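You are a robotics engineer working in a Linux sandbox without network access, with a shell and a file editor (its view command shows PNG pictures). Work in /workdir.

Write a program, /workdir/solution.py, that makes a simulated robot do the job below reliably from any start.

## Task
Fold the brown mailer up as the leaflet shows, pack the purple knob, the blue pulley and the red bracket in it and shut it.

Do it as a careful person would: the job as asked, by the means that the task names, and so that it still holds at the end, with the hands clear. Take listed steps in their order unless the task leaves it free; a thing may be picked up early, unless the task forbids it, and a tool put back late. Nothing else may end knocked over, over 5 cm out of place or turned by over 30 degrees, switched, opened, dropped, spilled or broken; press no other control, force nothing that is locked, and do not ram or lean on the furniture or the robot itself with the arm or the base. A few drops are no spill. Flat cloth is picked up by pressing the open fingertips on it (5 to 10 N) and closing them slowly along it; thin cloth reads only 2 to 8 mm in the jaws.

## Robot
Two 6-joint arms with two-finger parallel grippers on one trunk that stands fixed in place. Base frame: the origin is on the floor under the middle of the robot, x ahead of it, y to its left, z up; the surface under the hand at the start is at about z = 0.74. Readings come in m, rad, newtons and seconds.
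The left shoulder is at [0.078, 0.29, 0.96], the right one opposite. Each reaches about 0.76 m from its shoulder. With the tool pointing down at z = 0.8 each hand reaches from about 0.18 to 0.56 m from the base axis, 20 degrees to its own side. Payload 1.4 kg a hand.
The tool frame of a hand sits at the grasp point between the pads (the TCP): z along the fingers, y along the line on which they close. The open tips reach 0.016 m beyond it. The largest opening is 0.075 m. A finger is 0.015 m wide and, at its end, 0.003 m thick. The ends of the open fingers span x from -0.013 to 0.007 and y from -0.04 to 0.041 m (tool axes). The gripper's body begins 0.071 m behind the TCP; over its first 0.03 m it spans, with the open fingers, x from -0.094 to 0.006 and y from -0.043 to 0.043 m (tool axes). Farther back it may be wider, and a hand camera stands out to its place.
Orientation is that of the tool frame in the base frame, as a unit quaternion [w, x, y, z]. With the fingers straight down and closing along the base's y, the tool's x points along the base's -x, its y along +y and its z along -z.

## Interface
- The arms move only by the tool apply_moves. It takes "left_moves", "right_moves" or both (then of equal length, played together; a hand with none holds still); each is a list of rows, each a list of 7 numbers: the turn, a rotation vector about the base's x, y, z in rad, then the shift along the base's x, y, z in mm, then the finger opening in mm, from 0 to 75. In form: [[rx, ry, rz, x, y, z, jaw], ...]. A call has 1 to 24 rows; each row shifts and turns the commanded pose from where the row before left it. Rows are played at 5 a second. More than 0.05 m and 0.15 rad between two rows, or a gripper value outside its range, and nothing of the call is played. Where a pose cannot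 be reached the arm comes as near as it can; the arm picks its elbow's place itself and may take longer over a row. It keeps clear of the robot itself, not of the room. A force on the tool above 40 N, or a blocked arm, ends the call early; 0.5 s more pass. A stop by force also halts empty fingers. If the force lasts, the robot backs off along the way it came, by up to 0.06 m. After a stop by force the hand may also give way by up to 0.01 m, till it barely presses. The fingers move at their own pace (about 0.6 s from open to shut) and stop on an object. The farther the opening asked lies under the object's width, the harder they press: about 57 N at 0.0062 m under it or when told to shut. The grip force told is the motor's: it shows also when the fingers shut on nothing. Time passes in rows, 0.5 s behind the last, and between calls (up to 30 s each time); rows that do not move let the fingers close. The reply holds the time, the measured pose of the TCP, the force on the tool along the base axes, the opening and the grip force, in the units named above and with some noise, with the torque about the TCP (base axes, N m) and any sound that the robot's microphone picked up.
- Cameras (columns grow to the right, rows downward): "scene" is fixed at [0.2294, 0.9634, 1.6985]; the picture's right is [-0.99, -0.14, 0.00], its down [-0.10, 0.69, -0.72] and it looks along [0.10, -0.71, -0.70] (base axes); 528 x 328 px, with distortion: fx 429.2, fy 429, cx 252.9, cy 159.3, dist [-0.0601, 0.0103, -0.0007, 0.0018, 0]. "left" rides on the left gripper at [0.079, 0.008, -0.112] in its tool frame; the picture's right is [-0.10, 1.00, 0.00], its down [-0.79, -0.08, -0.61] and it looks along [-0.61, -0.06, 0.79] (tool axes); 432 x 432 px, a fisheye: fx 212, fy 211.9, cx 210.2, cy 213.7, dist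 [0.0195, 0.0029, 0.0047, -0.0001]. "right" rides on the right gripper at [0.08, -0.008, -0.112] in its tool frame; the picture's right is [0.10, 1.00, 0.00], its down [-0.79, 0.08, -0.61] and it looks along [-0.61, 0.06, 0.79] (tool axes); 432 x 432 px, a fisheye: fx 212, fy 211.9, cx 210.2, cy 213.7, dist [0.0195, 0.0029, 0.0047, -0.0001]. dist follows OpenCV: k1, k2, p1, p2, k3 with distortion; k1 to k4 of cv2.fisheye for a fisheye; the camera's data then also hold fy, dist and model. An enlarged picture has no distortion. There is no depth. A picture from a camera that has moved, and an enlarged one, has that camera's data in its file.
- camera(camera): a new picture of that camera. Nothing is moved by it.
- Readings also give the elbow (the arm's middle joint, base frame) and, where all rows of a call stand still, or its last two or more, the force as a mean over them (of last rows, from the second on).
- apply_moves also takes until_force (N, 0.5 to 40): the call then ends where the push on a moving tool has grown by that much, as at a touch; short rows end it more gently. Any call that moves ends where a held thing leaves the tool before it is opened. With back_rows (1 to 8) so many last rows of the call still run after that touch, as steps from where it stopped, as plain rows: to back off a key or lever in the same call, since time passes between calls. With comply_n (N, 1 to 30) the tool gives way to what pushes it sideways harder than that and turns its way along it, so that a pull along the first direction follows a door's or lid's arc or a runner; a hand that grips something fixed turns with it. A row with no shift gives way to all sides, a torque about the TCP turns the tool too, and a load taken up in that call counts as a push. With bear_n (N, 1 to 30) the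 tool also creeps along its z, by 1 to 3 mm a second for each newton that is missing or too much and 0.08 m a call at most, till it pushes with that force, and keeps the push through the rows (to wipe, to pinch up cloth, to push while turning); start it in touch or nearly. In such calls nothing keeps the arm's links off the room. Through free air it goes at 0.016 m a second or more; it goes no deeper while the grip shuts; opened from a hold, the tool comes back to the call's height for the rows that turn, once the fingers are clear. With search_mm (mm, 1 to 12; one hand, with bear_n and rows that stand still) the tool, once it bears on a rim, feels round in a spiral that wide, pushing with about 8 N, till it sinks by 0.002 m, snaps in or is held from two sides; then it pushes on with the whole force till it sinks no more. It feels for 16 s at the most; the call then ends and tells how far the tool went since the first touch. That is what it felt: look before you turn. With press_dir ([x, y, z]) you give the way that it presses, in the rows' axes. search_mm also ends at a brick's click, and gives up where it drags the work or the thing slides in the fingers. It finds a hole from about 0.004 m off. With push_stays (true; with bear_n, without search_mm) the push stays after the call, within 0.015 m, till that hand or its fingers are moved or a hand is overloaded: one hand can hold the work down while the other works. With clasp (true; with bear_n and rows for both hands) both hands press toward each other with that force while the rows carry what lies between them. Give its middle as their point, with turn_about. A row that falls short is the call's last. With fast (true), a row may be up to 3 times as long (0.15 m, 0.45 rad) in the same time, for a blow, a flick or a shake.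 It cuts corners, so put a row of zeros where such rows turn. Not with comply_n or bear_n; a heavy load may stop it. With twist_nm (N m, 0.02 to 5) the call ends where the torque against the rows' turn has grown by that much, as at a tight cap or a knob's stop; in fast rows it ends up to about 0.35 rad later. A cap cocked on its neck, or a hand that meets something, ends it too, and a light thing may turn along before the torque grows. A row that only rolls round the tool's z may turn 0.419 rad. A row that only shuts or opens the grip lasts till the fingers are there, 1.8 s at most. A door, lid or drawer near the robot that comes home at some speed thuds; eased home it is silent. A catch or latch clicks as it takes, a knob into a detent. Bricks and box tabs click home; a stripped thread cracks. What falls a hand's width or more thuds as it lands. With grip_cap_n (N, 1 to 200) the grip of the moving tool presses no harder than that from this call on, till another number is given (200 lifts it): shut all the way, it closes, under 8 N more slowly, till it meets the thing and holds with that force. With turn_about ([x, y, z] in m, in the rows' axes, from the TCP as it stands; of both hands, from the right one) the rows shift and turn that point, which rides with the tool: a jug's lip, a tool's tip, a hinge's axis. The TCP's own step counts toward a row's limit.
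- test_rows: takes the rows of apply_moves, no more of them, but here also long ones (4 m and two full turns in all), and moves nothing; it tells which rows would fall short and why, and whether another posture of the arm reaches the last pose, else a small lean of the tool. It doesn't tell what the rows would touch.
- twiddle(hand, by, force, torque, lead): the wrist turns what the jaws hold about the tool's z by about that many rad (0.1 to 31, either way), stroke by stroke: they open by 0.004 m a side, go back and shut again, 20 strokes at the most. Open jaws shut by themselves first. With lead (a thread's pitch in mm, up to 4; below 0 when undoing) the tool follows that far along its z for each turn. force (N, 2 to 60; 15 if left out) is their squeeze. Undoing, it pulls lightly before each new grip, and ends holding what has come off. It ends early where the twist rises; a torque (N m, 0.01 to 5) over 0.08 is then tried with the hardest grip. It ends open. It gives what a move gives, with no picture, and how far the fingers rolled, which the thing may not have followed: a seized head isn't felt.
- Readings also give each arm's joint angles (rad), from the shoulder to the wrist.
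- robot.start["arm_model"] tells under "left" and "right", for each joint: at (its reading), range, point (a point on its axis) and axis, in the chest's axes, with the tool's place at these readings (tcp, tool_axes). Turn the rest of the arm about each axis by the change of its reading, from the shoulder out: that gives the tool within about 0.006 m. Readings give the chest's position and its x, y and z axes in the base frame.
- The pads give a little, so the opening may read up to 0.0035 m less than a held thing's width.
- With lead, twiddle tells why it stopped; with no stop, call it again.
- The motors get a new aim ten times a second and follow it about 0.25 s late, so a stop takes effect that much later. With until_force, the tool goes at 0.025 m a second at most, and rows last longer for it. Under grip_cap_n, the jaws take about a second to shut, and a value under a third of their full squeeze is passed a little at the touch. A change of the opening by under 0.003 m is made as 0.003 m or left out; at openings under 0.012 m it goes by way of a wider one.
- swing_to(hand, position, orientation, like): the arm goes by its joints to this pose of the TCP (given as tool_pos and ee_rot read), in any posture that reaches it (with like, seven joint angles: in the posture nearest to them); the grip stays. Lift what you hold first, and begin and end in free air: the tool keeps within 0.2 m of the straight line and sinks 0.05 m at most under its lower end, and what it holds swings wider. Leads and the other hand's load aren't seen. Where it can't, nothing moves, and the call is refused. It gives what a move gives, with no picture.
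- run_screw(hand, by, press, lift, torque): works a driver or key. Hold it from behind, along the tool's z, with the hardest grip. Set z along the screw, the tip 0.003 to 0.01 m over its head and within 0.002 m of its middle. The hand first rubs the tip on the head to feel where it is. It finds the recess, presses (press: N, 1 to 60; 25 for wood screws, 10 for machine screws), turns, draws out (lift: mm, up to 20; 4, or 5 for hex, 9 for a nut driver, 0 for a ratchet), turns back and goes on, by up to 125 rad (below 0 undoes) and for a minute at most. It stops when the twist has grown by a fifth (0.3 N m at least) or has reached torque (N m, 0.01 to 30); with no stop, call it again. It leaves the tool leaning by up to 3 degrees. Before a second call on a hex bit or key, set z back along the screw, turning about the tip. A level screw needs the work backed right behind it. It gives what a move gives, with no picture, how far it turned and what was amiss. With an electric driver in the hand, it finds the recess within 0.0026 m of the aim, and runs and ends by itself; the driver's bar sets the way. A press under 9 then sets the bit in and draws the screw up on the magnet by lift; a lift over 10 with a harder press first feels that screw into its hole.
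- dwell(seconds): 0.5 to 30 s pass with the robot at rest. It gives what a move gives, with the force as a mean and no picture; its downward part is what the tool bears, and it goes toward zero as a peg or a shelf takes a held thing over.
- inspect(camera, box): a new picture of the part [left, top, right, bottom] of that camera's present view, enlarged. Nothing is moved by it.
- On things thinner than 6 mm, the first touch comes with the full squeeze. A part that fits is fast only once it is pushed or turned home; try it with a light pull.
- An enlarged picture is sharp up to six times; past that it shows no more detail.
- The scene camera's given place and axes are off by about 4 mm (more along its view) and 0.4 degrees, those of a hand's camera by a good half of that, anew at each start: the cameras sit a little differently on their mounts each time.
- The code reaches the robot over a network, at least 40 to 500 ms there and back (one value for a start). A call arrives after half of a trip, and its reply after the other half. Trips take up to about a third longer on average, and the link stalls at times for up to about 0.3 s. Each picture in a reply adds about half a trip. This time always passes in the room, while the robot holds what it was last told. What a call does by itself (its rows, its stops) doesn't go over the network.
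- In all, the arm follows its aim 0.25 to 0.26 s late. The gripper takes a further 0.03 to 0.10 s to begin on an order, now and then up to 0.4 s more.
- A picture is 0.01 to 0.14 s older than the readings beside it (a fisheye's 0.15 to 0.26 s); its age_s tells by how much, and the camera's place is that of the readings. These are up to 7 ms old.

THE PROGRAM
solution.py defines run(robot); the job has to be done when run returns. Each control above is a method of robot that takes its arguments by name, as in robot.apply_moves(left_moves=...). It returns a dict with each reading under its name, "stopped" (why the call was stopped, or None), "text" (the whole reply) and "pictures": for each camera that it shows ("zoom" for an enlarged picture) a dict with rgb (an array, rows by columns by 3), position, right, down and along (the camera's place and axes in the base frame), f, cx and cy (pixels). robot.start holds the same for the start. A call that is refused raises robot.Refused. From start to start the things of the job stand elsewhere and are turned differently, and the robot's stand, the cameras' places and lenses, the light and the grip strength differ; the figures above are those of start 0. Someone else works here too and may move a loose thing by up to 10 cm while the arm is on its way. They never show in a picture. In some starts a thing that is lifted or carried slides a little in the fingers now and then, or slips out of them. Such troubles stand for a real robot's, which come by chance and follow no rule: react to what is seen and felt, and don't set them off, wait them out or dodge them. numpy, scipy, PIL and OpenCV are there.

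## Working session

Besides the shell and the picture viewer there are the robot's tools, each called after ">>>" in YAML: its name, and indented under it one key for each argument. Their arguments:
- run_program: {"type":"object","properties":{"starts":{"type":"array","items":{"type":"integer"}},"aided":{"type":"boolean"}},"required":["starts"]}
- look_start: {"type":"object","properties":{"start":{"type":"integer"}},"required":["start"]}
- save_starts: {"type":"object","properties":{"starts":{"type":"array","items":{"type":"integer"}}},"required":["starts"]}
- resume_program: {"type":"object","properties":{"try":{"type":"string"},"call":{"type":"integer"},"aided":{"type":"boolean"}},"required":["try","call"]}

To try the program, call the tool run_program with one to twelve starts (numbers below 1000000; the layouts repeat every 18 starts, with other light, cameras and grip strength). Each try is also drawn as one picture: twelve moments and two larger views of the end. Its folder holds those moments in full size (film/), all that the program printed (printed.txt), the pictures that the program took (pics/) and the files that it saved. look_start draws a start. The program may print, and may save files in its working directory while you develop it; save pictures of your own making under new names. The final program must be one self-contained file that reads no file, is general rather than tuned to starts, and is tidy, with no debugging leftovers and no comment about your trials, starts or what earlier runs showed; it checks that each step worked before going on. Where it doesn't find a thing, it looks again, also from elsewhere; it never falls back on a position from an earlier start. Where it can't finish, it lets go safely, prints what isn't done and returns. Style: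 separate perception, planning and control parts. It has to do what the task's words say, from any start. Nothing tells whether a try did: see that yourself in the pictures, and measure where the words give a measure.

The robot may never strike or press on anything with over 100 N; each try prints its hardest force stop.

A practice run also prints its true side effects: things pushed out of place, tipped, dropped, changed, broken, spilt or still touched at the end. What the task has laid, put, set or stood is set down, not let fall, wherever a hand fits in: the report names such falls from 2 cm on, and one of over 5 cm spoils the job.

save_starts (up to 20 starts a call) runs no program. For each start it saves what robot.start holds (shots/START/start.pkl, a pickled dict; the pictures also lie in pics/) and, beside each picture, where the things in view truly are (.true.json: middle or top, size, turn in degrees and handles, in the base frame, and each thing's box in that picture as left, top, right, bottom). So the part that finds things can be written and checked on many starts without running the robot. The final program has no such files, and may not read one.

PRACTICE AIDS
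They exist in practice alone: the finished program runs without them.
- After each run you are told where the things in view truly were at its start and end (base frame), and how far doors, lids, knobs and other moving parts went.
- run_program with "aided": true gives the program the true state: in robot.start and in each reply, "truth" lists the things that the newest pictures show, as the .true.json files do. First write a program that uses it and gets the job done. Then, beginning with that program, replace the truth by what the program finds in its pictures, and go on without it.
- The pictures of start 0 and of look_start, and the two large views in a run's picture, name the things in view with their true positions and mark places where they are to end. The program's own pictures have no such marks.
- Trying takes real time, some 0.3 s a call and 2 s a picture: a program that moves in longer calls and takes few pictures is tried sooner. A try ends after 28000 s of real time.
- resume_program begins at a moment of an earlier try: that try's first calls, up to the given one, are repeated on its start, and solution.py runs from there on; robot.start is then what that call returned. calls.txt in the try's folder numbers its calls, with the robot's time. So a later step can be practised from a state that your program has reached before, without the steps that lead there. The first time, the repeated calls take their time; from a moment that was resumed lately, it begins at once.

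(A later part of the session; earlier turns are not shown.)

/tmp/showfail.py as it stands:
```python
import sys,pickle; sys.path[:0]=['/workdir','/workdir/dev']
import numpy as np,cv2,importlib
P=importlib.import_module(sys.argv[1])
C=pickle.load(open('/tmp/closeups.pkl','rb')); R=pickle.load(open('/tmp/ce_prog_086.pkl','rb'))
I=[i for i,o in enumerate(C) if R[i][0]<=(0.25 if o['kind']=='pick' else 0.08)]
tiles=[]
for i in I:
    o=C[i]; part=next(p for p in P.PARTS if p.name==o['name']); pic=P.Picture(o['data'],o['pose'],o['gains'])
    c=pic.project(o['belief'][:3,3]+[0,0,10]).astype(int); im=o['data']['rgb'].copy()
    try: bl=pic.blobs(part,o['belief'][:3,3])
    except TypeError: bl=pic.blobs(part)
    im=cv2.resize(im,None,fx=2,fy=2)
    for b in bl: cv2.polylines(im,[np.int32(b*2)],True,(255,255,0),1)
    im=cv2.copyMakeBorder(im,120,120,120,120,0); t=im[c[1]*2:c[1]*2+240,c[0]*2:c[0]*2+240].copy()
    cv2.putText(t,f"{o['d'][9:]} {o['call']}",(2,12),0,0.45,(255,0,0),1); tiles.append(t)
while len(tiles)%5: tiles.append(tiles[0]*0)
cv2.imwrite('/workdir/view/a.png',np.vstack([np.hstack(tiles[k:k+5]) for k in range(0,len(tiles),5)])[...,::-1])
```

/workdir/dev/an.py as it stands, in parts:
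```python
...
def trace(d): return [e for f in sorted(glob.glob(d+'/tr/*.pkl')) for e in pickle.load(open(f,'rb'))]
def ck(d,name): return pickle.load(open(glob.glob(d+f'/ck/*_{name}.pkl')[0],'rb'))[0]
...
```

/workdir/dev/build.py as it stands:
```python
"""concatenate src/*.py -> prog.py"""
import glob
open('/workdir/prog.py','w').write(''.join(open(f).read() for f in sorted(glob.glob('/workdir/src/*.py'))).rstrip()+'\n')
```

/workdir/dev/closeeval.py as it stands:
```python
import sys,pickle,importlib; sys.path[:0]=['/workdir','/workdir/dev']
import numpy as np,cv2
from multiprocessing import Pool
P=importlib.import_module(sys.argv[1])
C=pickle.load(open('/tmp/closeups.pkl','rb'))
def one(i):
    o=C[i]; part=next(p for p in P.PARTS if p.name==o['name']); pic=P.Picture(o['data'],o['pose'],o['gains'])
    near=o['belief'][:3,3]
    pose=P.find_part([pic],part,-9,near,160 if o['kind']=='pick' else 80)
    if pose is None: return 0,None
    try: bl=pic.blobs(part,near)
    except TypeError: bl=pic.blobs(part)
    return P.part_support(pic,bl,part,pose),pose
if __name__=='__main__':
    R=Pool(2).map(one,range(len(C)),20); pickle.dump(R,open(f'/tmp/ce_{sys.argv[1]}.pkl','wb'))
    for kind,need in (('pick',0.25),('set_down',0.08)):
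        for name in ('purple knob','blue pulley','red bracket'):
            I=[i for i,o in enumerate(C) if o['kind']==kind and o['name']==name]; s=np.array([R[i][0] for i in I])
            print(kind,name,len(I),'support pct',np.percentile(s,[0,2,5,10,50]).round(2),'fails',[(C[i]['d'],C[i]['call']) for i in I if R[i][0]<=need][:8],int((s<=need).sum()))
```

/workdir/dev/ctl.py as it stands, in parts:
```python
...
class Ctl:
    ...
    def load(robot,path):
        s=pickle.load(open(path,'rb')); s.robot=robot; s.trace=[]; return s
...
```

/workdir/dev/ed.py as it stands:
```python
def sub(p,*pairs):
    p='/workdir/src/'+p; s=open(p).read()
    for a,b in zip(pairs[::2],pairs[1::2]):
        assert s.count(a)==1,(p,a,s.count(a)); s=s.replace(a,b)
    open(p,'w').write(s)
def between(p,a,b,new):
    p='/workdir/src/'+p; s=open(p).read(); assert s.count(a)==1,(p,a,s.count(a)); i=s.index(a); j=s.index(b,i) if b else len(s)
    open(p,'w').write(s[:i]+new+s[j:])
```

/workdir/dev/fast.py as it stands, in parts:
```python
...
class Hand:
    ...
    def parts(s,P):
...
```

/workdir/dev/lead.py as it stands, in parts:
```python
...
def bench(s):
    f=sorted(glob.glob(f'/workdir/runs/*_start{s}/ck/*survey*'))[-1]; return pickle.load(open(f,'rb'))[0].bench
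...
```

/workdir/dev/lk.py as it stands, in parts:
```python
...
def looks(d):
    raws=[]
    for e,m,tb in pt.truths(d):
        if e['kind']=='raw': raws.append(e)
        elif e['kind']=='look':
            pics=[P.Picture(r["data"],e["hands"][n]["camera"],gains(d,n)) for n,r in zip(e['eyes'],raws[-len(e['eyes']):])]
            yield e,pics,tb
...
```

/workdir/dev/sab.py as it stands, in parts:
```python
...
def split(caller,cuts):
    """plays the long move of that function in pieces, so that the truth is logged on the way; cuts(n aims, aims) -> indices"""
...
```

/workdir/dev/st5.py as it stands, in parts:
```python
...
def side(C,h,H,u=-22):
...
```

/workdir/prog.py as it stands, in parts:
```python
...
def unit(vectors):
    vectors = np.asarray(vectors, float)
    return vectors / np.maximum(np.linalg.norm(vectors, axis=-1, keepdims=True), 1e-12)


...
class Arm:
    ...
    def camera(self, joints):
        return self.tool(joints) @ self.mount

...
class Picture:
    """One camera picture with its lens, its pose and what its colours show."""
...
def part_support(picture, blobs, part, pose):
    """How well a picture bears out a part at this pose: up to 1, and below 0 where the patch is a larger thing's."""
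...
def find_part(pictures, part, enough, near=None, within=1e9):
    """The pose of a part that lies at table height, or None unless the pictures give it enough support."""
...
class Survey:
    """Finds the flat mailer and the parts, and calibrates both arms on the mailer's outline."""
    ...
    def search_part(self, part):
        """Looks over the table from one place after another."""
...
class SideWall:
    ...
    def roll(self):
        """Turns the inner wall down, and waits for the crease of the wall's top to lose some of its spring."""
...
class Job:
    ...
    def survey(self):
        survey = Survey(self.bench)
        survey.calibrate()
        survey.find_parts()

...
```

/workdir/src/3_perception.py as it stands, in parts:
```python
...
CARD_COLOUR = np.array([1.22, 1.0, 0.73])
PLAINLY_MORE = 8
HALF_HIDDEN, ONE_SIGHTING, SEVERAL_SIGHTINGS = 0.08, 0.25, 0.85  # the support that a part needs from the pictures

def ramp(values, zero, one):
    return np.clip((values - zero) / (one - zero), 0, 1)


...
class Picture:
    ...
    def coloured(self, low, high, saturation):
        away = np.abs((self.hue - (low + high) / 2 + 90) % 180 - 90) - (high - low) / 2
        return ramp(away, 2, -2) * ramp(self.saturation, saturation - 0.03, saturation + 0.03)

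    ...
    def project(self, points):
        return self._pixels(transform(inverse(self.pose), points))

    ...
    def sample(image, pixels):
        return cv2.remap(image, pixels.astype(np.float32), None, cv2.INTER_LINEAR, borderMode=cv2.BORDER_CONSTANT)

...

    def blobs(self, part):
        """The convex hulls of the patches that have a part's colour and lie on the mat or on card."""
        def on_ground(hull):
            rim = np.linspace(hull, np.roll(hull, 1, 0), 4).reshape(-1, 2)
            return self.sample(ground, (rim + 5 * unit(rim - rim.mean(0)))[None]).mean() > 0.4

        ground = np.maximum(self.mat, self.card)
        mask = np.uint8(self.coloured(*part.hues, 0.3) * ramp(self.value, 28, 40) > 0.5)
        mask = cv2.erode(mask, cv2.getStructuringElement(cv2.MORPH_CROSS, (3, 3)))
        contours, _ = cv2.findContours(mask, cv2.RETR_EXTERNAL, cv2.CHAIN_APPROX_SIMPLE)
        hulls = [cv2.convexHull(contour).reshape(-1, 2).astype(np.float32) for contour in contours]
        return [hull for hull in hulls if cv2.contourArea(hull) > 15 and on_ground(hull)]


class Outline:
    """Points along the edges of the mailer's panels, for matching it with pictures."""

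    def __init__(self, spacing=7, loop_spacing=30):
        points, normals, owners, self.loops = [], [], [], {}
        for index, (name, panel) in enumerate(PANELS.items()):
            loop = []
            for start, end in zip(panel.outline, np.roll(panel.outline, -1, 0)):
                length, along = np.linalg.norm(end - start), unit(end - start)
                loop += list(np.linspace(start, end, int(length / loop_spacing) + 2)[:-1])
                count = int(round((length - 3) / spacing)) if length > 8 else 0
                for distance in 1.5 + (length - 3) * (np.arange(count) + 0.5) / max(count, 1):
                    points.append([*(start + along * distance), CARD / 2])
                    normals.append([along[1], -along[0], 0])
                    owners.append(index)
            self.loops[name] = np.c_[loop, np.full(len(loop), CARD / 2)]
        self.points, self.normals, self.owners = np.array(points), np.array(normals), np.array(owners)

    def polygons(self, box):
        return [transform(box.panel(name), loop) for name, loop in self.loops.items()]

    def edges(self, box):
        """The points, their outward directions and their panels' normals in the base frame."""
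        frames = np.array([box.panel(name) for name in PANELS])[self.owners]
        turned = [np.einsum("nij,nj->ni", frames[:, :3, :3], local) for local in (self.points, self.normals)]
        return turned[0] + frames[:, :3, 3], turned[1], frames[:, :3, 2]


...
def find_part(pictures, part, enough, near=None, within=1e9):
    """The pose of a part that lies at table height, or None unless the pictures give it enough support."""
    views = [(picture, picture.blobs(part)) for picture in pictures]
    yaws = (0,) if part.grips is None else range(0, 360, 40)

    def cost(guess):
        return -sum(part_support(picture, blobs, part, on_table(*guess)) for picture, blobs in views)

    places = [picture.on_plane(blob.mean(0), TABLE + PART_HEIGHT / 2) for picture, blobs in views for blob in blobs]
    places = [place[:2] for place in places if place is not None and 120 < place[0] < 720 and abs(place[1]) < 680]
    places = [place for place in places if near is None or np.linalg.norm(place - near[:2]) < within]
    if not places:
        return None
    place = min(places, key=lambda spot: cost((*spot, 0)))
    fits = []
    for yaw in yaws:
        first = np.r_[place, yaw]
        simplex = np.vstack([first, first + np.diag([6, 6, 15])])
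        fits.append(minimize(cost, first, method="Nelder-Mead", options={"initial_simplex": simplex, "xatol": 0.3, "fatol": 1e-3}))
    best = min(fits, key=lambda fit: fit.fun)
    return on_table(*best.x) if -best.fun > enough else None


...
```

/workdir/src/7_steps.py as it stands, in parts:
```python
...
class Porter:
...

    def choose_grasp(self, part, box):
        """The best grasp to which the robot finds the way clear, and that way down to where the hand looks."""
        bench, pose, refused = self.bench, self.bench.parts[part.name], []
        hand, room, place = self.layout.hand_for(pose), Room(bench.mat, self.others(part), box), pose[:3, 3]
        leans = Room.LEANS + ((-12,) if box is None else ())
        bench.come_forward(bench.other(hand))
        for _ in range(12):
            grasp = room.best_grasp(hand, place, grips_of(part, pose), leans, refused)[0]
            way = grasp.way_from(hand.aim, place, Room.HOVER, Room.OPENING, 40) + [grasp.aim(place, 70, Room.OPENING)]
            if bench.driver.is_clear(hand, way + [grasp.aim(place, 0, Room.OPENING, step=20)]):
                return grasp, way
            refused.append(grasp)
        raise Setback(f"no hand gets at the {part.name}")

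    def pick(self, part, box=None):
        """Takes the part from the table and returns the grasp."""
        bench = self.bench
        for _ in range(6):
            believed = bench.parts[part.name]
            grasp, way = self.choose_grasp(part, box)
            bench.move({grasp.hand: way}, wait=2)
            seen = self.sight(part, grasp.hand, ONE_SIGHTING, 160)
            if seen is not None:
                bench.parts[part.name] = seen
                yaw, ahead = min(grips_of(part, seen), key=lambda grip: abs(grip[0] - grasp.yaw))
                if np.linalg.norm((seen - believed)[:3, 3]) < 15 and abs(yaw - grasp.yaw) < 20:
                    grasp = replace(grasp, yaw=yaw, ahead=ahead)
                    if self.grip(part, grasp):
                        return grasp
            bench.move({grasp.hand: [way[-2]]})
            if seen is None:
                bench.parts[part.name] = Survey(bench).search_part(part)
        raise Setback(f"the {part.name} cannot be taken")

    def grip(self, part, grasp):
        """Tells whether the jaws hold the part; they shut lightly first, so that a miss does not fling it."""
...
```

View /workdir/view/a.png

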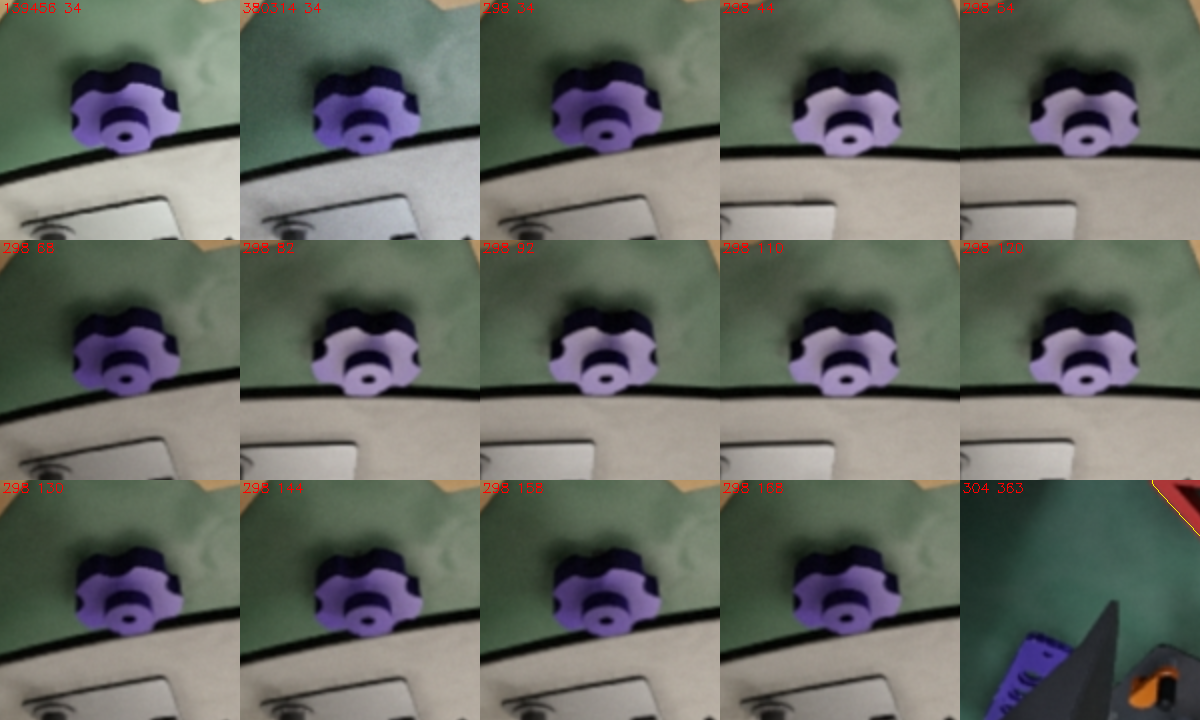

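```bash
cd /workdir && python3 - <<'E'
import sys; sys.path.insert(0,'dev')
from ed import *
between('3_perception.py','    def blobs(self, part):','\n\nclass Outline','''    def blobs(self, part, expected=None):
        """The convex hulls of the patches that have a part's colour and lie on the mat, on card or where it is expected."""
        def on_ground(hull):
            rim = np.linspace(hull, np.roll(hull, 1, 0), 4).reshape(-1, 2)
            return self.sample(ground, (rim + 5 * unit(rim - rim.mean(0)))[None]).mean() > 0.4

        def in_place(hull):
            return expected is not None and cv2.pointPolygonTest(hull, self.project(expected + (0, 0, 10)).tolist(), False) > 0

        ground = np.maximum(self.mat, self.card)
        in_sheen = self.coloured(*part.hues, 0.17) * ramp(self.value, 120, 140)
        mask = np.uint8(np.maximum(self.coloured(*part.hues, 0.3) * ramp(self.value, 28, 40), in_sheen) > 0.5)
        mask = cv2.erode(mask, cv2.getStructuringElement(cv2.MORPH_CROSS, (3, 3)))
        contours, _ = cv2.findContours(mask, cv2.RETR_EXTERNAL, cv2.CHAIN_APPROX_SIMPLE)
        hulls = [cv2.convexHull(contour).reshape(-1, 2).astype(np.float32) for contour in contours]
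        return [hull for hull in hulls if cv2.contourArea(hull) > 15 and (on_ground(hull) or in_place(hull))]
''')
sub('3_perception.py','picture.blobs(part)) for picture in pictures]','picture.blobs(part, near)) for picture in pictures]')
E
cat > /tmp/cmp.py <<'E'
import pickle,numpy as np
C=pickle.load(open('/tmp/closeups.pkl','rb')); A=pickle.load(open('/tmp/ce_prog_086.pkl','rb')); B=pickle.load(open('/tmp/ce_prog.pkl','rb'))
d=[(round(float(np.linalg.norm(a[1][:2,3]-b[1][:2,3])),2),round(b[0]-a[0],3),o['d'],o['call'],o['name'],o['kind']) for a,b,o in zip(A,B,C) if a[1] is not None and b[1] is not None and a[0]>0.05]
print(np.percentile([x[0] for x in d],[50,90,99,100]).round(2),np.percentile([x[1] for x in d],[0,1,10,50,90,99,100]).round(3))
for x in sorted(d)[-6:]: print(x)
for x in sorted(d,key=lambda x:x[1])[:6]: print(x)
for a,b,o in zip(A,B,C):
    if a[0]<=0.05: print(o['d'],o['call'],round(b[0],2),None if b[1] is None else (b[1][:2,3]-o['belief'][:2,3]).round(1))
E
python3 dev/build.py && python3 dev/closeeval.py prog && python3 /tmp/showfail.py prog && python3 /tmp/cmp.py
```

```text
pick purple knob 151 support pct [0.56 0.57 0.62 0.68 0.8 ] fails [] 0
pick blue pulley 142 support pct [0.46 0.49 0.54 0.75 0.89] fails [] 0
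pick red bracket 172 support pct [0.34 0.39 0.45 0.55 0.75] fails [] 0
set_down purple knob 131 support pct [0.65 0.68 0.72 0.75 0.84] fails [] 0
set_down blue pulley 135 support pct [0.2  0.24 0.26 0.27 0.83] fails [] 0
set_down red bracket 156 support pct [0.   0.41 0.43 0.49 0.68] fails [('088_start304', 363)] 1
[0.   0.   0.33 1.49] [-0.007 -0.     0.     0.     0.     0.019  0.19 ]
(0.38, 0.009, '073_start139456', 84, 'red bracket', 'pick')
(0.39, 0.015, '081_start22273', 330, 'purple knob', 'set_down')
(0.45, 0.152, '088_start302', 34, 'purple knob', 'pick')
(0.52, 0.19, '073_start139456', 48, 'purple knob', 'pick')
(0.54, 0.012, '088_start304', 429, 'blue pulley', 'set_down')
(1.49, 0.033, '083_start210', 34, 'blue pulley', 'pick')
(0.04, -0.007, '085_start727347', 317, 'purple knob', 'set_down')
(0.11, -0.004, '076_start64049', 330, 'purple knob', 'set_down')
(0.22, -0.004, '076_start889613', 309, 'purple knob', 'set_down')
(0.01, -0.003, '073_start448177', 309, 'purple knob', 'set_down')
(0.09, -0.003, '081_start533036', 345, 'purple knob', 'set_down')
(0.02, -0.002, '076_start461440', 34, 'purple knob', 'pick')
073_start139456 34 0.74 [-0.8  2.8]
085_start380314 34 0.68 [-1.3  3.9]
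088_start298 34 0.7 [-1.4  2.9]
088_start298 44 0.59 [-3.7  7.9]
088_start298 54 0.56 [-2.9  9.2]
088_start298 68 0.67 [-0.3  6.8]
088_start298 82 0.59 [-3.2  7.6]
088_start298 92 0.56 [-2.1  9.5]
088_start298 110 0.56 [-2.8  9.3]
088_start298 120 0.57 [-2.4  8.1]
088_start298 130 0.69 [-1.6  6.8]
088_start298 144 0.69 [-1.4  6.8]
088_start298 158 0.69 [-1.1  6.8]
088_start298 168 0.67 [-0.9  6.1]
088_start304 363 0 None
```

View /workdir/view/a.png

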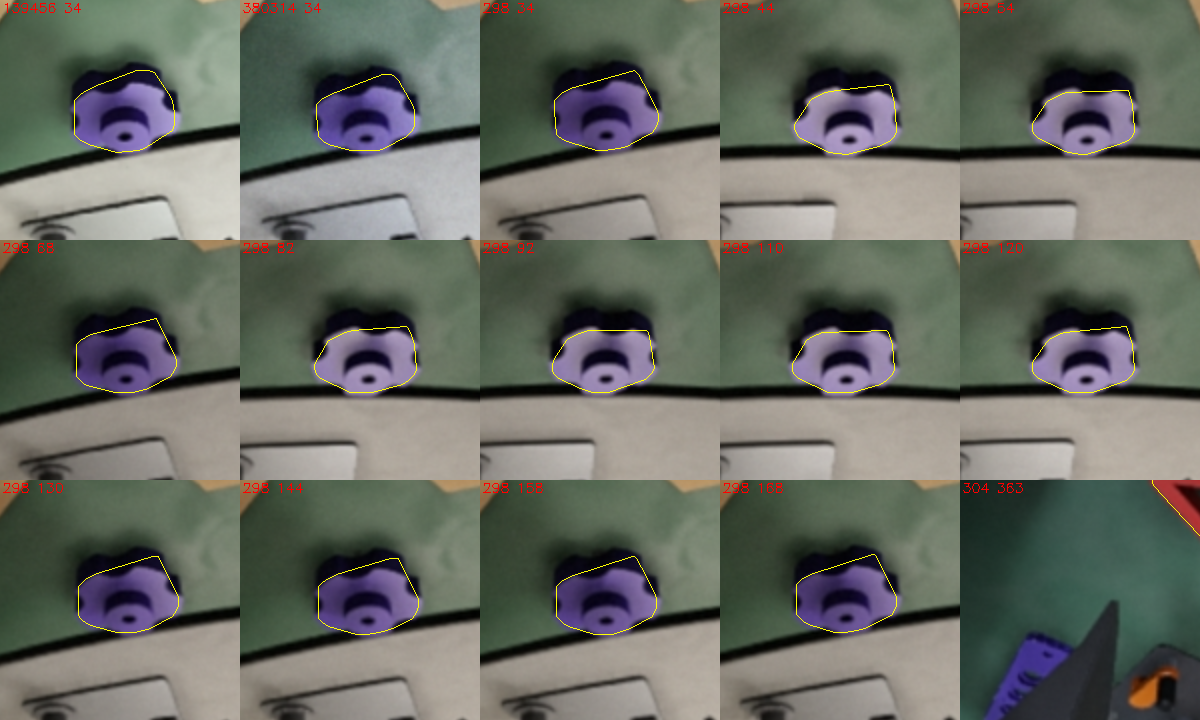

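```bash
cd /workdir && cat dev/an.py | head -50; cat > dev/surveyeval.py <<'E'
"""find_part on the recorded survey pictures: old against new"""
import sys,glob,pickle,importlib; sys.path[:0]=['/workdir','/workdir/dev']
import an,numpy as np
from multiprocessing import Pool
NEW=importlib.import_module('prog'); OLD=importlib.import_module('prog_086')
def one(d):
    try: tr=an.trace(d); job=an.ck(d,'survey')
    except Exception: return None
    H={h.name:h for h in job.bench.hands}; raws=[]; last=None
    for e in tr:
        if e['kind']=='step': break
        if e['kind']=='move': last=e
        if e['kind']=='raw' and last and last['tag'].startswith('calibrate') and e['camera'] in H:
            h=H[e['camera']]; raws.append((e['data'],h.arm.camera(last['hands'][h.name]['joints']),h.gains))
    raws=raws[-12:]
    if len(raws)<12: return None
    out=[]
    for M in (OLD,NEW):
        pics=[M.Picture(*r) for r in raws]; row=[]
        for part in M.PARTS:
            pose=M.find_part(pics,part,-9)
            row.append((None,0) if pose is None else (pose[:2,3],sum(M.part_support(p,p.blobs(part),part,pose) for p in pics)))
        out.append(row)
    return d[14:],out
if __name__=='__main__':
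    D={}
    for d in sorted(glob.glob('/workdir/runs/0[6-9]*_start*')):
        if glob.glob(d+'/ck/*survey.pkl') and glob.glob(d+'/tr/00[0-4]*.pkl'): D[d.split('start')[1]]=d
    R=[r for r in Pool(2).map(one,list(D.values())) if r]; print(len(R))
    for k in range(3):
        mv=[(round(float(np.linalg.norm(o[0][k][0]-o[1][k][0])),1),round(o[0][k][1],2),round(o[1][k][1],2),d) for d,o in R if o[0][k][0] is not None and o[1][k][0] is not None]
        print(k,len(mv),'moved',sorted(mv)[-3:],'lowest new',sorted(mv,key=lambda x:x[2])[:3],'worst change',sorted(mv,key=lambda x:x[2]-x[1])[:2])
E
time python3 dev/surveyeval.py
python3 - <<'E'
import pickle,numpy as np
C=pickle.load(open('/tmp/closeups.pkl','rb')); B=pickle.load(open('/tmp/ce_prog.pkl','rb'))
print(next(o['truth'] for o in C if o['truth']))
for o,b in zip(C,B):
    if o['d']=='088_start298' and o['truth'] and b[1] is not None:
        t=o['truth']; k=[k for k in t if k in('middle','top','position')][0]; print(o['call'],o['name'],o['kind'],(b[1][:2,3]-1000*np.array(t[k][:2])).round(1),(o['belief'][:2,3]-1000*np.array(t[k][:2])).round(1))
E
```

```text
"""trace analysis"""
import sys,glob,pickle,numpy as np,cv2
sys.path[:0]=['/workdir','/workdir/dev']
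import prog as P, tru
def rundir(r,s): return glob.glob(f'/workdir/runs/{int(r):03d}_start{s}')[0]
def trace(d): return [e for f in sorted(glob.glob(d+'/tr/*.pkl')) for e in pickle.load(open(f,'rb'))]
def ck(d,name): return pickle.load(open(glob.glob(d+f'/ck/*_{name}.pkl')[0],'rb'))[0]
def dirs(r): return sorted(glob.glob(f'/workdir/runs/{int(r):03d}_start*'),key=lambda d:int(d.split('start')[-1]))
def startno(d): return int(d.split('start')[-1])
{'name': 'purple knob', 'centre': [0.405, 0.378, 0.75], 'size': [0.044, 0.046, 0.02], 'yaw': -165.0, 'tilt': 0, 'foot_top_z': [0.74, 0.76]}multiprocessing.pool.RemoteTraceback: 
"""
Traceback (most recent call last):
  File "/workdir/dev/surveyeval.py", line 14, in one
    h=H[e['camera']]; raws.append((e['data'],h.arm.camera(last['hands'][h.name]['joints']),h.gains))
                                                                                           ^^^^^^^
AttributeError: 'Hand' object has no attribute 'gains'
"""

The above exception was the direct cause of the following exception:

Traceback (most recent call last):
  File "/workdir/dev/surveyeval.py", line 29, in <module>
    R=[r for r in Pool(2).map(one,list(D.values())) if r]; print(len(R))
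                  ~~~~~~~~~~~^^^^^^^^^^^^^^^^^^^^^^
AttributeError: 'Hand' object has no attribute 'gains'

real	0m44.916s
user	1m25.515s
sys	0m2.737s
Traceback (most recent call last):
  File "<stdin>", line 6, in <module>
IndexError: list index out of range
```

```bash
cd /workdir && sed -i "s/    H={h.name:h for h in job.bench.hands}; raws/    if not hasattr(job.bench.hands[0],'gains'): return None\n    H={h.name:h for h in job.bench.hands}; raws/" dev/surveyeval.py && time python3 dev/surveyeval.py
python3 - <<'E'
import pickle,numpy as np
C=pickle.load(open('/tmp/closeups.pkl','rb')); B=pickle.load(open('/tmp/ce_prog.pkl','rb'))
for o,b in zip(C,B):
    if o['d']=='088_start298' and o['truth'] and b[1] is not None:
        t=1000*np.array(o['truth']['centre'][:2]); print(o['call'],o['name'],o['kind'],(b[1][:2,3]-t).round(1),(o['belief'][:2,3]-t).round(1))
E
```

```text
60
0 60 moved [(0.2, 3.25, 3.43, '088_start298'), (0.3, 0.96, 0.91, '076_start548295'), (0.3, 3.64, 3.85, '073_start448177')] lowest new [(0.3, 0.96, 0.91, '076_start548295'), (0.1, 0.95, 0.98, '083_start536523'), (0.0, 1.04, 1.04, '083_start213')] worst change [(0.1, 3.98, 3.88, '085_start380314'), (0.3, 0.96, 0.91, '076_start548295')]
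1 60 moved [(0.1, 4.61, 5.1, '085_start380314'), (0.1, 4.84, 4.85, '073_start448177'), (0.2, 5.78, 5.8, '085_start237240')] lowest new [(0.0, 2.47, 2.47, '088_start305'), (0.0, 2.58, 2.58, '076_start237782'), (0.0, 2.59, 2.59, '076_start889613')] worst change [(0.0, 5.52, 5.52, '073_start158851'), (0.0, 3.6, 3.6, '073_start248038')]
2 60 moved [(0.0, 6.71, 6.77, '073_start530601'), (0.0, 6.78, 6.78, '073_start898035'), (0.1, 6.65, 6.68, '076_start548295')] lowest new [(0.0, 1.72, 1.72, '073_start768998'), (0.0, 1.95, 1.95, '088_start308'), (0.0, 2.06, 2.06, '085_start969251')] worst change [(0.0, 3.79, 3.79, '073_start139456'), (0.0, 2.74, 2.74, '073_start158851')]
34 purple knob pick [-4.3 15.5] [-2.8 12.5]
44 purple knob pick [-6.9 17.8] [-3.2  9.9]
54 purple knob pick [-6.4 19.5] [-3.5 10.2]
68 purple knob pick [-4.4 16.5] [-4.1  9.6]
82 purple knob pick [-6.7 18.1] [-3.4 10.5]
92 purple knob pick [-6.3 20.1] [-4.2 10.6]
110 purple knob pick [-6.8 19.3] [-3.9 10. ]
120 purple knob pick [-6. 18.] [-3.6  9.9]
130 purple knob pick [-4.4 16.6] [-2.7  9.8]
144 purple knob pick [-4.7 16.5] [-3.3  9.7]
158 purple knob pick [-4.8 16.2] [-3.7  9.4]
168 purple knob pick [-4.6 15.4] [-3.6  9.4]
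190 purple knob pick [-4.6 15.4] [-3.3  9.7]
221 purple knob pick [-4.9 15.7] [-1.6 11.5]
235 purple knob set_down [-3.8 13.6] [-3.8 13.6]
239 blue pulley pick [-6.2 10.6] [-5.9  9. ]
real	1m2.658s
user	1m42.509s
sys	0m4.819s
```

```bash
cd /workdir && cp prog.py /tmp/pA.py && sed 's/self.coloured(\*part.hues, 0.3) \* ramp(self.value, 28, 40), in_sheen)/np.maximum(self.coloured(*part.hues, 0.3) * ramp(self.value, 28, 40), self.coloured(*part.hues, 0.45) * ramp(self.value, 16, 24)), in_sheen)/' prog.py > dev/prog_dark.py && python3 dev/closeeval.py prog_dark && python3 /tmp/showfail.py prog_dark && python3 - <<'E'
import pickle,numpy as np
C=pickle.load(open('/tmp/closeups.pkl','rb')); A=pickle.load(open('/tmp/ce_prog.pkl','rb')); B=pickle.load(open('/tmp/ce_prog_dark.pkl','rb'))
for name in ('purple knob','blue pulley','red bracket'):
    I=[i for i,o in enumerate(C) if o['name']==name and o['kind']=='pick' and A[i][1] is not None and B[i][1] is not None]
    for R in (A,B): print(name,np.percentile([np.linalg.norm(R[i][1][:2,3]-C[i]['belief'][:2,3]) for i in I],[25,50,75,90,95]).round(1))
    print('  shift',np.percentile([np.linalg.norm(A[i][1][:2,3]-B[i][1][:2,3]) for i in I],[50,90,99,100]).round(1),'support',np.percentile([B[i][0]-A[i][0] for i in I],[0,1,10,50,90,100]).round(2))
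for o,a,b in zip(C,A,B):
    if o['d']=='088_start298' and b[1] is not None: print(o['call'],(a[1][:2,3]-o['belief'][:2,3]).round(1),(b[1][:2,3]-o['belief'][:2,3]).round(1))
E
```

```text
pick purple knob 151 support pct [0.59 0.61 0.74 0.78 0.83] fails [] 0
pick blue pulley 142 support pct [0.51 0.8  0.84 0.85 0.89] fails [] 0
pick red bracket 172 support pct [0.5  0.58 0.64 0.67 0.77] fails [] 0
set_down purple knob 131 support pct [0.72 0.75 0.77 0.79 0.86] fails [] 0
set_down blue pulley 135 support pct [0.2  0.24 0.26 0.27 0.87] fails [] 0
set_down red bracket 156 support pct [0.   0.42 0.44 0.51 0.71] fails [('088_start304', 363)] 1
purple knob [1.2 1.9 3.8 8.1 9.4]
purple knob [1.3 1.9 2.9 5.8 8.3]
  shift [0.2 2.3 4.8 6.7] support [-0.    0.    0.    0.03  0.11  0.19]
blue pulley [0.8 1.2 1.9 3.2 5.3]
blue pulley [0.8 1.2 1.9 2.7 3.3]
  shift [ 0.   0.4  9.3 10.8] support [-0.01 -0.    0.    0.    0.12  0.36]
red bracket [ 1.2  2.4  4.1  8.  15.9]
red bracket [ 1.2  2.2  3.7  5.8 14.3]
  shift [ 0.3  4.3 12.  13.2] support [0.   0.   0.   0.   0.15 0.29]
34 [-1.4  2.9] [-2.   0.6]
44 [-3.7  7.9] [-3.3  5.7]
54 [-2.9  9.2] [-2.8  5.5]
68 [-0.3  6.8] [-0.9  3.9]
82 [-3.2  7.6] [-2.7  4.5]
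92 [-2.1  9.5] [-1.7  4.6]
110 [-2.8  9.3] [-2.1  4.6]
120 [-2.4  8.1] [-1.8  5.1]
130 [-1.6  6.8] [-2.1  4.4]
144 [-1.4  6.8] [-1.6  3.9]
158 [-1.1  6.8] [-1.6  5.2]
168 [-0.9  6.1] [-1.5  4.3]
190 [-1.3  5.7] [-1.5  3.8]
221 [-3.2  4.2] [-3.6  1.9]
235 [0. 0.] [-0.2 -1.3]
239 [-0.3  1.6] [-0.3  1.5]
```

View /workdir/view/a.png

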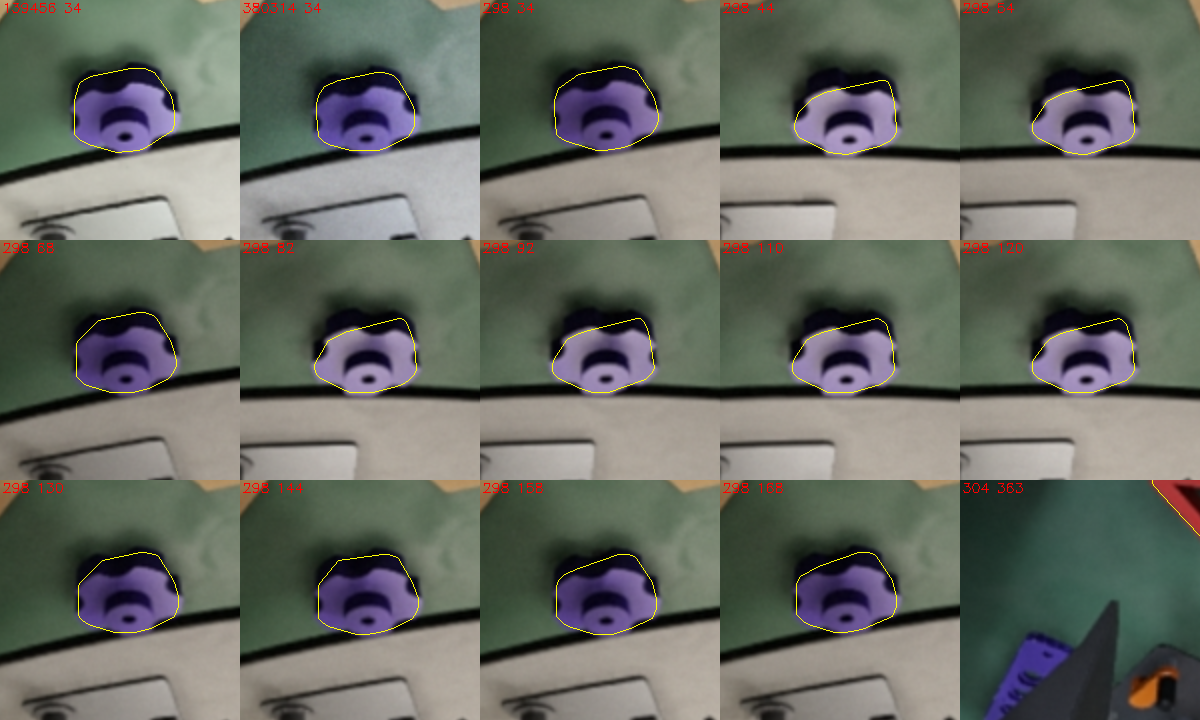

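```bash
cd /workdir && python3 - <<'E'
import sys; sys.path.insert(0,'dev')
from ed import *
sub('3_perception.py','''        in_sheen = self.coloured(*part.hues, 0.17) * ramp(self.value, 120, 140)
        mask = np.uint8(np.maximum(self.coloured(*part.hues, 0.3) * ramp(self.value, 28, 40), in_sheen) > 0.5)
        mask = cv2.erode(mask, cv2.getStructuringElement(cv2.MORPH_CROSS, (3, 3)))
''','''        shades = [self.coloured(*part.hues, saturation) * ramp(self.value, *values) for saturation, values in PART_SHADES]
        mask = cv2.erode(np.uint8(np.max(shades, 0) > 0.5), cv2.getStructuringElement(cv2.MORPH_CROSS, (3, 3)))
''','''PLAINLY_MORE = 8
''','''PART_SHADES = ((0.45, (16, 24)), (0.3, (28, 40)), (0.17, (120, 140)))  # least saturation and brightness: in shadow, light and sheen
PLAINLY_MORE = 8
''','''            return expected is not None and cv2.pointPolygonTest(hull, self.project(expected + (0, 0, 10)).tolist(), False) > 0
''','''            return expected is not None and cv2.pointPolygonTest(hull, self.project(expected).tolist(), True) > -3
''')
sub('7_steps.py','''    def choose_grasp(self, part, box):
        """The best grasp to which the robot finds the way clear, and that way down to where the hand looks."""
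        bench, pose, refused = self.bench, self.bench.parts[part.name], []
''','''    def choose_grasp(self, part, box, refused):
        """The best grasp to which the robot finds the way clear, and that way down to where the hand looks."""
        bench, pose, refused = self.bench, self.bench.parts[part.name], list(refused)
''','''        """Takes the part from the table and returns the grasp."""
        bench = self.bench
''','''        """Takes the part from the table and returns the grasp; where the hand cannot make it out, it comes from another side."""
        bench, blind = self.bench, []
''','self.choose_grasp(part, box)','self.choose_grasp(part, box, blind)','''            if seen is None:
                bench.parts[part.name] = Survey(bench).search_part(part)
''','''            if seen is None:
                bench.parts[part.name] = Survey(bench).search_part(part)
                if np.linalg.norm((bench.parts[part.name] - believed)[:3, 3]) < 15:
                    blind.append(grasp)
''')
E
python3 dev/build.py && python3 dev/closeeval.py prog && python3 dev/surveyeval.py; python3 dev/pt.py 88 308 270 330 | cut -c1-220 | head -70; cat runs/088_start308/printed.txt
```

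```text
pick purple knob 151 support pct [0.59 0.61 0.74 0.78 0.83] fails [] 0
pick blue pulley 142 support pct [0.51 0.8  0.84 0.85 0.89] fails [] 0
pick red bracket 172 support pct [0.5  0.58 0.64 0.67 0.77] fails [] 0
set_down purple knob 131 support pct [0.72 0.75 0.77 0.79 0.86] fails [] 0
set_down blue pulley 135 support pct [0.2  0.24 0.26 0.27 0.87] fails [] 0
set_down red bracket 156 support pct [0.   0.42 0.44 0.51 0.71] fails [('088_start304', 363)] 1
60
0 60 moved [(1.6, 0.95, 1.08, '083_start536523'), (1.6, 0.96, 0.95, '076_start548295'), (1.7, 1.09, 1.15, '073_start898035')] lowest new [(1.6, 0.96, 0.95, '076_start548295'), (1.6, 0.95, 1.08, '083_start536523'), (0.9, 1.08, 1.12, '073_start530601')] worst change [(0.0, 3.98, 3.92, '085_start380314'), (1.6, 0.96, 0.95, '076_start548295')]
1 60 moved [(0.8, 2.98, 3.81, '088_start308'), (1.1, 3.12, 4.54, '085_start969251'), (2.9, 2.58, 3.75, '076_start237782')] lowest new [(0.2, 2.98, 3.01, '076_start352130'), (0.0, 3.59, 3.62, '088_start302'), (0.3, 2.73, 3.72, '073_start768998')] worst change [(0.0, 4.49, 4.49, '083_start400620'), (0.0, 3.99, 3.99, '088_start304')]
2 60 moved [(0.9, 3.08, 3.38, '073_start74798'), (1.1, 2.06, 2.14, '085_start969251'), (1.2, 2.89, 3.24, '073_start557447')] lowest new [(0.1, 1.72, 1.77, '073_start768998'), (0.2, 1.95, 2.05, '088_start308'), (1.1, 2.06, 2.14, '085_start969251')] worst change [(0.0, 4.3, 4.3, '073_start448177'), (0.2, 4.47, 4.47, '076_start281749')]
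271 429s raise_straight_flap:1904 T(395,-143,-0) d[-3,-3,0,0,0,1] F89 B88 o90 oR90 t87/90 tR82 i12/0 iR98 fe93 feR90 be98/90 beR90 |L e-2,6,-5 r1 w63.9 |R e0,0,2 r0 w8.7
273 431s roll:1933 T(395,-143,-0) d[-3,-3,0,0,0,1] t99/90 i53/60 be94/90 |L e1,2,4 r1 w27.9 |R e0,0,2 r0 w8.7
276 443s seat_tabs:1941 T(395,-143,-0) d[-3,-3,0,0,0,1] i58 fe90 be90 |L e1,2,1 r1 w34.2 |R e0,0,2 r0 w8.7
278 446s seat_tabs:1944 T(395,-144,-1) d[-3,-4,0,0,0,0] t70/75 i111/105 |L e3,1,-2 r0 w8.4 |R e0,0,2 r1 w8.7
280 448s seat_tabs:1949 T(395,-144,-1) d[-3,-3,0,0,0,0] t73 i107 |L e2,2,1 r0 w9.3 |R e0,0,1 r1 w8.7
282 450s seat_tabs:1949 T(395,-144,-1) d[-3,-3,0,0,0,0] |L e2,2,1 r0 w9.3 |R e0,0,1 r1 w8.7
284 451s seat_tabs:1950 T(395,-144,-1) d[-3,-3,0,0,0,0] t78 i101/105 |L e2,5,0 r1 w30.0 |R e0,0,1 r1 w8.7
286 453s seat_tabs:1951 T(395,-144,-1) d[-3,-3,0,0,0,0] |L e2,3,-1 r0 w30.0 |R e0,0,1 r1 w8.7
   # 288 apply_moves stop None heard click, click 
288 459s press_top:1956 T(395,-144,-1) d[-3,-3,0,0,0,0] t80/75 i99/105 |L e-4,5,-3 r1 w0.0 |R e0,0,1 r1 w8.7
290 460s press_top:1957 T(395,-144,-1) d[-3,-3,0,0,0,0] |L e-2,3,-5 r1 w0.0 |R e0,0,1 r1 w8.7
   # 290 STEP folding the second side True
290 460s folding the second side T(395,-144,-1) d[-3,-3,0,0,0,0]
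   # 290 TROUBLE pack
292 463s slide_by_wall:2067 T(395,-144,-1) d[-1,-95,0,0,0,-11] |L e1,0,1 r0 w0.0 |R e0,0,1 r1 w8.7
   # 295 test_rows stop None heard None right hand would fall short: row 1 (row 1: the arm would meet the robot's body; short by 0.043 m and 0.14 rad; no clear posture reaches the last pose from here; it does with the to
   # 296 test_rows stop None heard None right hand would fall short: row 1 (row 1: the arm would meet the robot's body; short by 0.033 m and 0.105 rad; no clear posture reaches the last pose from here; it does with the t
   # 297 test_rows stop None heard None right hand would fall short: row 1 (row 1: the arm would meet the robot's body; short by 0.024 m and 0.087 rad; no clear posture reaches the last pose from here; it does with the t
   # 298 test_rows stop None heard None right hand would fall short: row 1 (row 1: the arm would meet the robot's body; short by 0.018 m and 0.052 rad; no clear posture reaches the last pose from here; it does with the t
   # 299 test_rows stop None heard None right hand would fall short: row 1 (row 1: the arm would meet the robot's body; short by 0.013 m and 0.052 rad; no clear posture reaches the last pose from here; it does with the t
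299 466s slide_by_wall:2069 T(369,-144,-10) d[-3,-94,0,0,0,-10] |L e0,3,-4 r1 w0.0 |R e0,0,2 r1 w8.7
   # 299 SETBACK Setback('an arm would meet the robot or the other arm')
   # 300 test_rows stop None heard None right hand would fall short: row 1 (row 1: the arm would meet the robot's body; short by 0.043 m and 0.14 rad; no clear posture reaches the last pose from here; it does with the to
   # 301 test_rows stop None heard None right hand would fall short: row 1 (row 1: the arm would meet the robot's body; short by 0.033 m and 0.105 rad; no clear posture reaches the last pose from here; it does with the t
   # 302 test_rows stop None heard None right hand would fall short: row 1 (row 1: the arm would meet the robot's body; short by 0.024 m and 0.087 rad; no clear posture reaches the last pose from here; it does with the t
   # 303 test_rows stop None heard None right hand would fall short: row 1 (row 1: the arm would meet the robot's body; short by 0.018 m and 0.052 rad; no clear posture reaches the last pose from here; it does with the t
   # 304 test_rows stop None heard None right hand would fall short: row 1 (row 1: the arm would meet the robot's body; short by 0.013 m and 0.052 rad; no clear posture reaches the last pose from here; it does with the t
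304 466s withdraw:1490 T(369,-144,-10) d[-3,-94,0,0,0,-10] |L e0,3,-4 r1 w0.0
   # 305 test_rows stop None heard None right hand would fall short: row 1, 2, 3, 4 (row 1: the arm would meet the robot's body; short by 0.039 m and 0.14 rad; another posture of the arm reaches the last pose)
   # 306 test_rows stop None heard None right hand would fall short: row 1, 2, 3, 4 (row 1: the arm would meet the robot's body; short by 0.03 m and 0.122 rad; another posture of the arm reaches the last pose)
   # 307 test_rows stop None heard None right hand would fall short: row 1, 2, 3, 4 (row 1: the arm would meet the robot's body; short by 0.023 m and 0.105 rad; another posture of the arm reaches the last pose)
   # 308 test_rows stop None heard None right hand would fall short: row 1, 2, 3, 4, 5, 6, 7, 8, 9, 10, 11, 12, 13 (row 1: the arm would meet the robot's body; short by 0.018 m and 0.105 rad; another posture of the arm r
   # 309 test_rows stop None heard None right hand would fall short: row 1, 2, 3, 4, 5, 6, 7, 8, 9, 10, 11, 12, 13 (row 1: the arm would meet the robot's body; short by 0.016 m and 0.087 rad; another posture of the arm r
309 466s pack:2435 T(369,-144,-10) d[-3,-94,0,0,0,-10] |L e0,3,-4 r1 w0.0 |R e0,0,2 r1 w8.7
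   # 309 SETBACK Setback('an arm would meet the robot or the other arm')
   # 310 test_rows stop None heard None right hand would fall short: row 1 (row 1: the arm would meet the robot's body; short by 0.024 m and 0.07 rad; another posture of the arm reaches the last pose)
   # 311 test_rows stop None heard None right hand would fall short: row 1 (row 1: the arm would meet the robot's body; short by 0.017 m and 0.052 rad; another posture of the arm reaches the last pose)
   # 312 test_rows stop None heard None right hand would fall short: row 1, 6 (row 1: the arm would meet the robot's body; short by 0.013 m and 0.052 rad; another posture of the arm reaches the last pose)
   # 313 test_rows stop None heard None right hand would fall short: row 1, 6, 7, 8 (row 1: the arm would meet the robot's body; short by 0.009 m and 0.035 rad; another posture of the arm reaches the last pose)
   # 314 test_rows stop None heard None right hand would fall short: row 1, 6, 7, 8 (row 1: the arm would meet the robot's body; short by 0.007 m and 0.035 rad; another posture of the arm reaches the last pose)
314 466s withdraw:1490 T(369,-144,-10) d[-3,-94,0,0,0,-10] |L e0,3,-4 r1 w0.0 |R e0,0,2 r1 w8.7
   # 315 test_rows stop None heard None right hand would fall short: row 1, 2, 3, 4 (row 1: the arm would meet the robot's body; short by 0.039 m and 0.14 rad; another posture of the arm reaches the last pose)
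   # 316 test_rows stop None heard None right hand would fall short: row 1, 2, 3, 4 (row 1: the arm would meet the robot's body; short by 0.03 m and 0.122 rad; another posture of the arm reaches the last pose)
   # 317 test_rows stop None heard None right hand would fall short: row 1, 2, 3, 4 (row 1: the arm would meet the robot's body; short by 0.023 m and 0.105 rad; another posture of the arm reaches the last pose)
   # 318 test_rows stop None heard None right hand would fall short: row 1, 2, 3, 4, 5, 6, 7, 8, 9, 10, 11, 12, 13 (row 1: the arm would meet the robot's body; short by 0.018 m and 0.105 rad; another posture of the arm r
   # 319 test_rows stop None heard None right hand would fall short: row 1, 2, 3, 4, 5, 6, 7, 8, 9, 10, 11, 12, 13 (row 1: the arm would meet the robot's body; short by 0.016 m and 0.087 rad; another posture of the arm r
319 466s pack:2435 T(369,-144,-10) d[-3,-94,0,0,0,-10] |L e0,3,-4 r1 w0.0 |R e0,0,2 r1 w8.7
   # 319 SETBACK Setback('an arm would meet the robot or the other arm')
   # 320 test_rows stop None heard None right hand would fall short: row 1 (row 1: the arm would meet the robot's body; short by 0.024 m and 0.07 rad; another posture of the arm reaches the last pose)
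   # 321 test_rows stop None heard None right hand would fall short: row 1 (row 1: the arm would meet the robot's body; short by 0.017 m and 0.052 rad; another posture of the arm reaches the last pose)
   # 322 test_rows stop None heard None right hand would fall short: row 1, 6 (row 1: the arm would meet the robot's body; short by 0.013 m and 0.052 rad; another posture of the arm reaches the last pose)
   # 323 test_rows stop None heard None right hand would fall short: row 1, 6, 7, 8 (row 1: the arm would meet the robot's body; short by 0.009 m and 0.035 rad; another posture of the arm reaches the last pose)
   # 324 test_rows stop None heard None right hand would fall short: row 1, 6, 7, 8 (row 1: the arm would meet the robot's body; short by 0.007 m and 0.035 rad; another posture of the arm reaches the last pose)
324 466s withdraw:1490 T(369,-144,-10) d[-3,-94,0,0,0,-10] |L e0,3,-4 r1 w0.0 |R e0,0,2 r1 w8.7
   # 325 test_rows stop None heard None right hand would fall short: row 1, 2, 3, 4 (row 1: the arm would meet the robot's body; short by 0.039 m and 0.14 rad; another posture of the arm reaches the last pose)
   # 326 test_rows stop None heard None right hand would fall short: row 1, 2, 3, 4 (row 1: the arm would meet the robot's body; short by 0.03 m and 0.122 rad; another posture of the arm reaches the last pose)
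   # 327 test_rows stop None heard None right hand would fall short: row 1, 2, 3, 4 (row 1: the arm would meet the robot's body; short by 0.023 m and 0.105 rad; another posture of the arm reaches the last pose)
   # 328 test_rows stop None heard None right hand would fall short: row 1, 2, 3, 4, 5, 6, 7, 8, 9, 10, 11, 12, 13 (row 1: the arm would meet the robot's body; short by 0.018 m and 0.105 rad; another posture of the arm r
   # 329 test_rows stop None heard None right hand would fall short: row 1, 2, 3, 4, 5, 6, 7, 8, 9, 10, 11, 12, 13 (row 1: the arm would meet the robot's body; short by 0.016 m and 0.087 rad; another posture of the arm r
329 466s pack:2435 T(369,-144,-10) d[-3,-94,0,0,0,-10] |L e0,3,-4 r1 w0.0 |R e0,0,2 r1 w8.7
   # 329 SETBACK Setback('an arm would meet the robot or the other arm')
   # 330 test_rows stop None heard None right hand would fall short: row 1 (row 1: the arm would meet the robot's body; short by 0.024 m and 0.07 rad; another posture of the arm reaches the last pose)
While packing the parts: an arm would meet the robot or the other arm
While recovering: an arm would meet the robot or the other arm
While packing the parts: an arm would meet the robot or the other arm
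While recovering: an arm would meet the robot or the other arm
While packing the parts: an arm would meet the robot or the other arm
While recovering: an arm would meet the robot or the other arm
While packing the parts: an arm would meet the robot or the other arm
While recovering: an arm would meet the robot or the other arm
Not done: packing the parts; shutting the lid
t 465.6 calls 334 cpu 17
```

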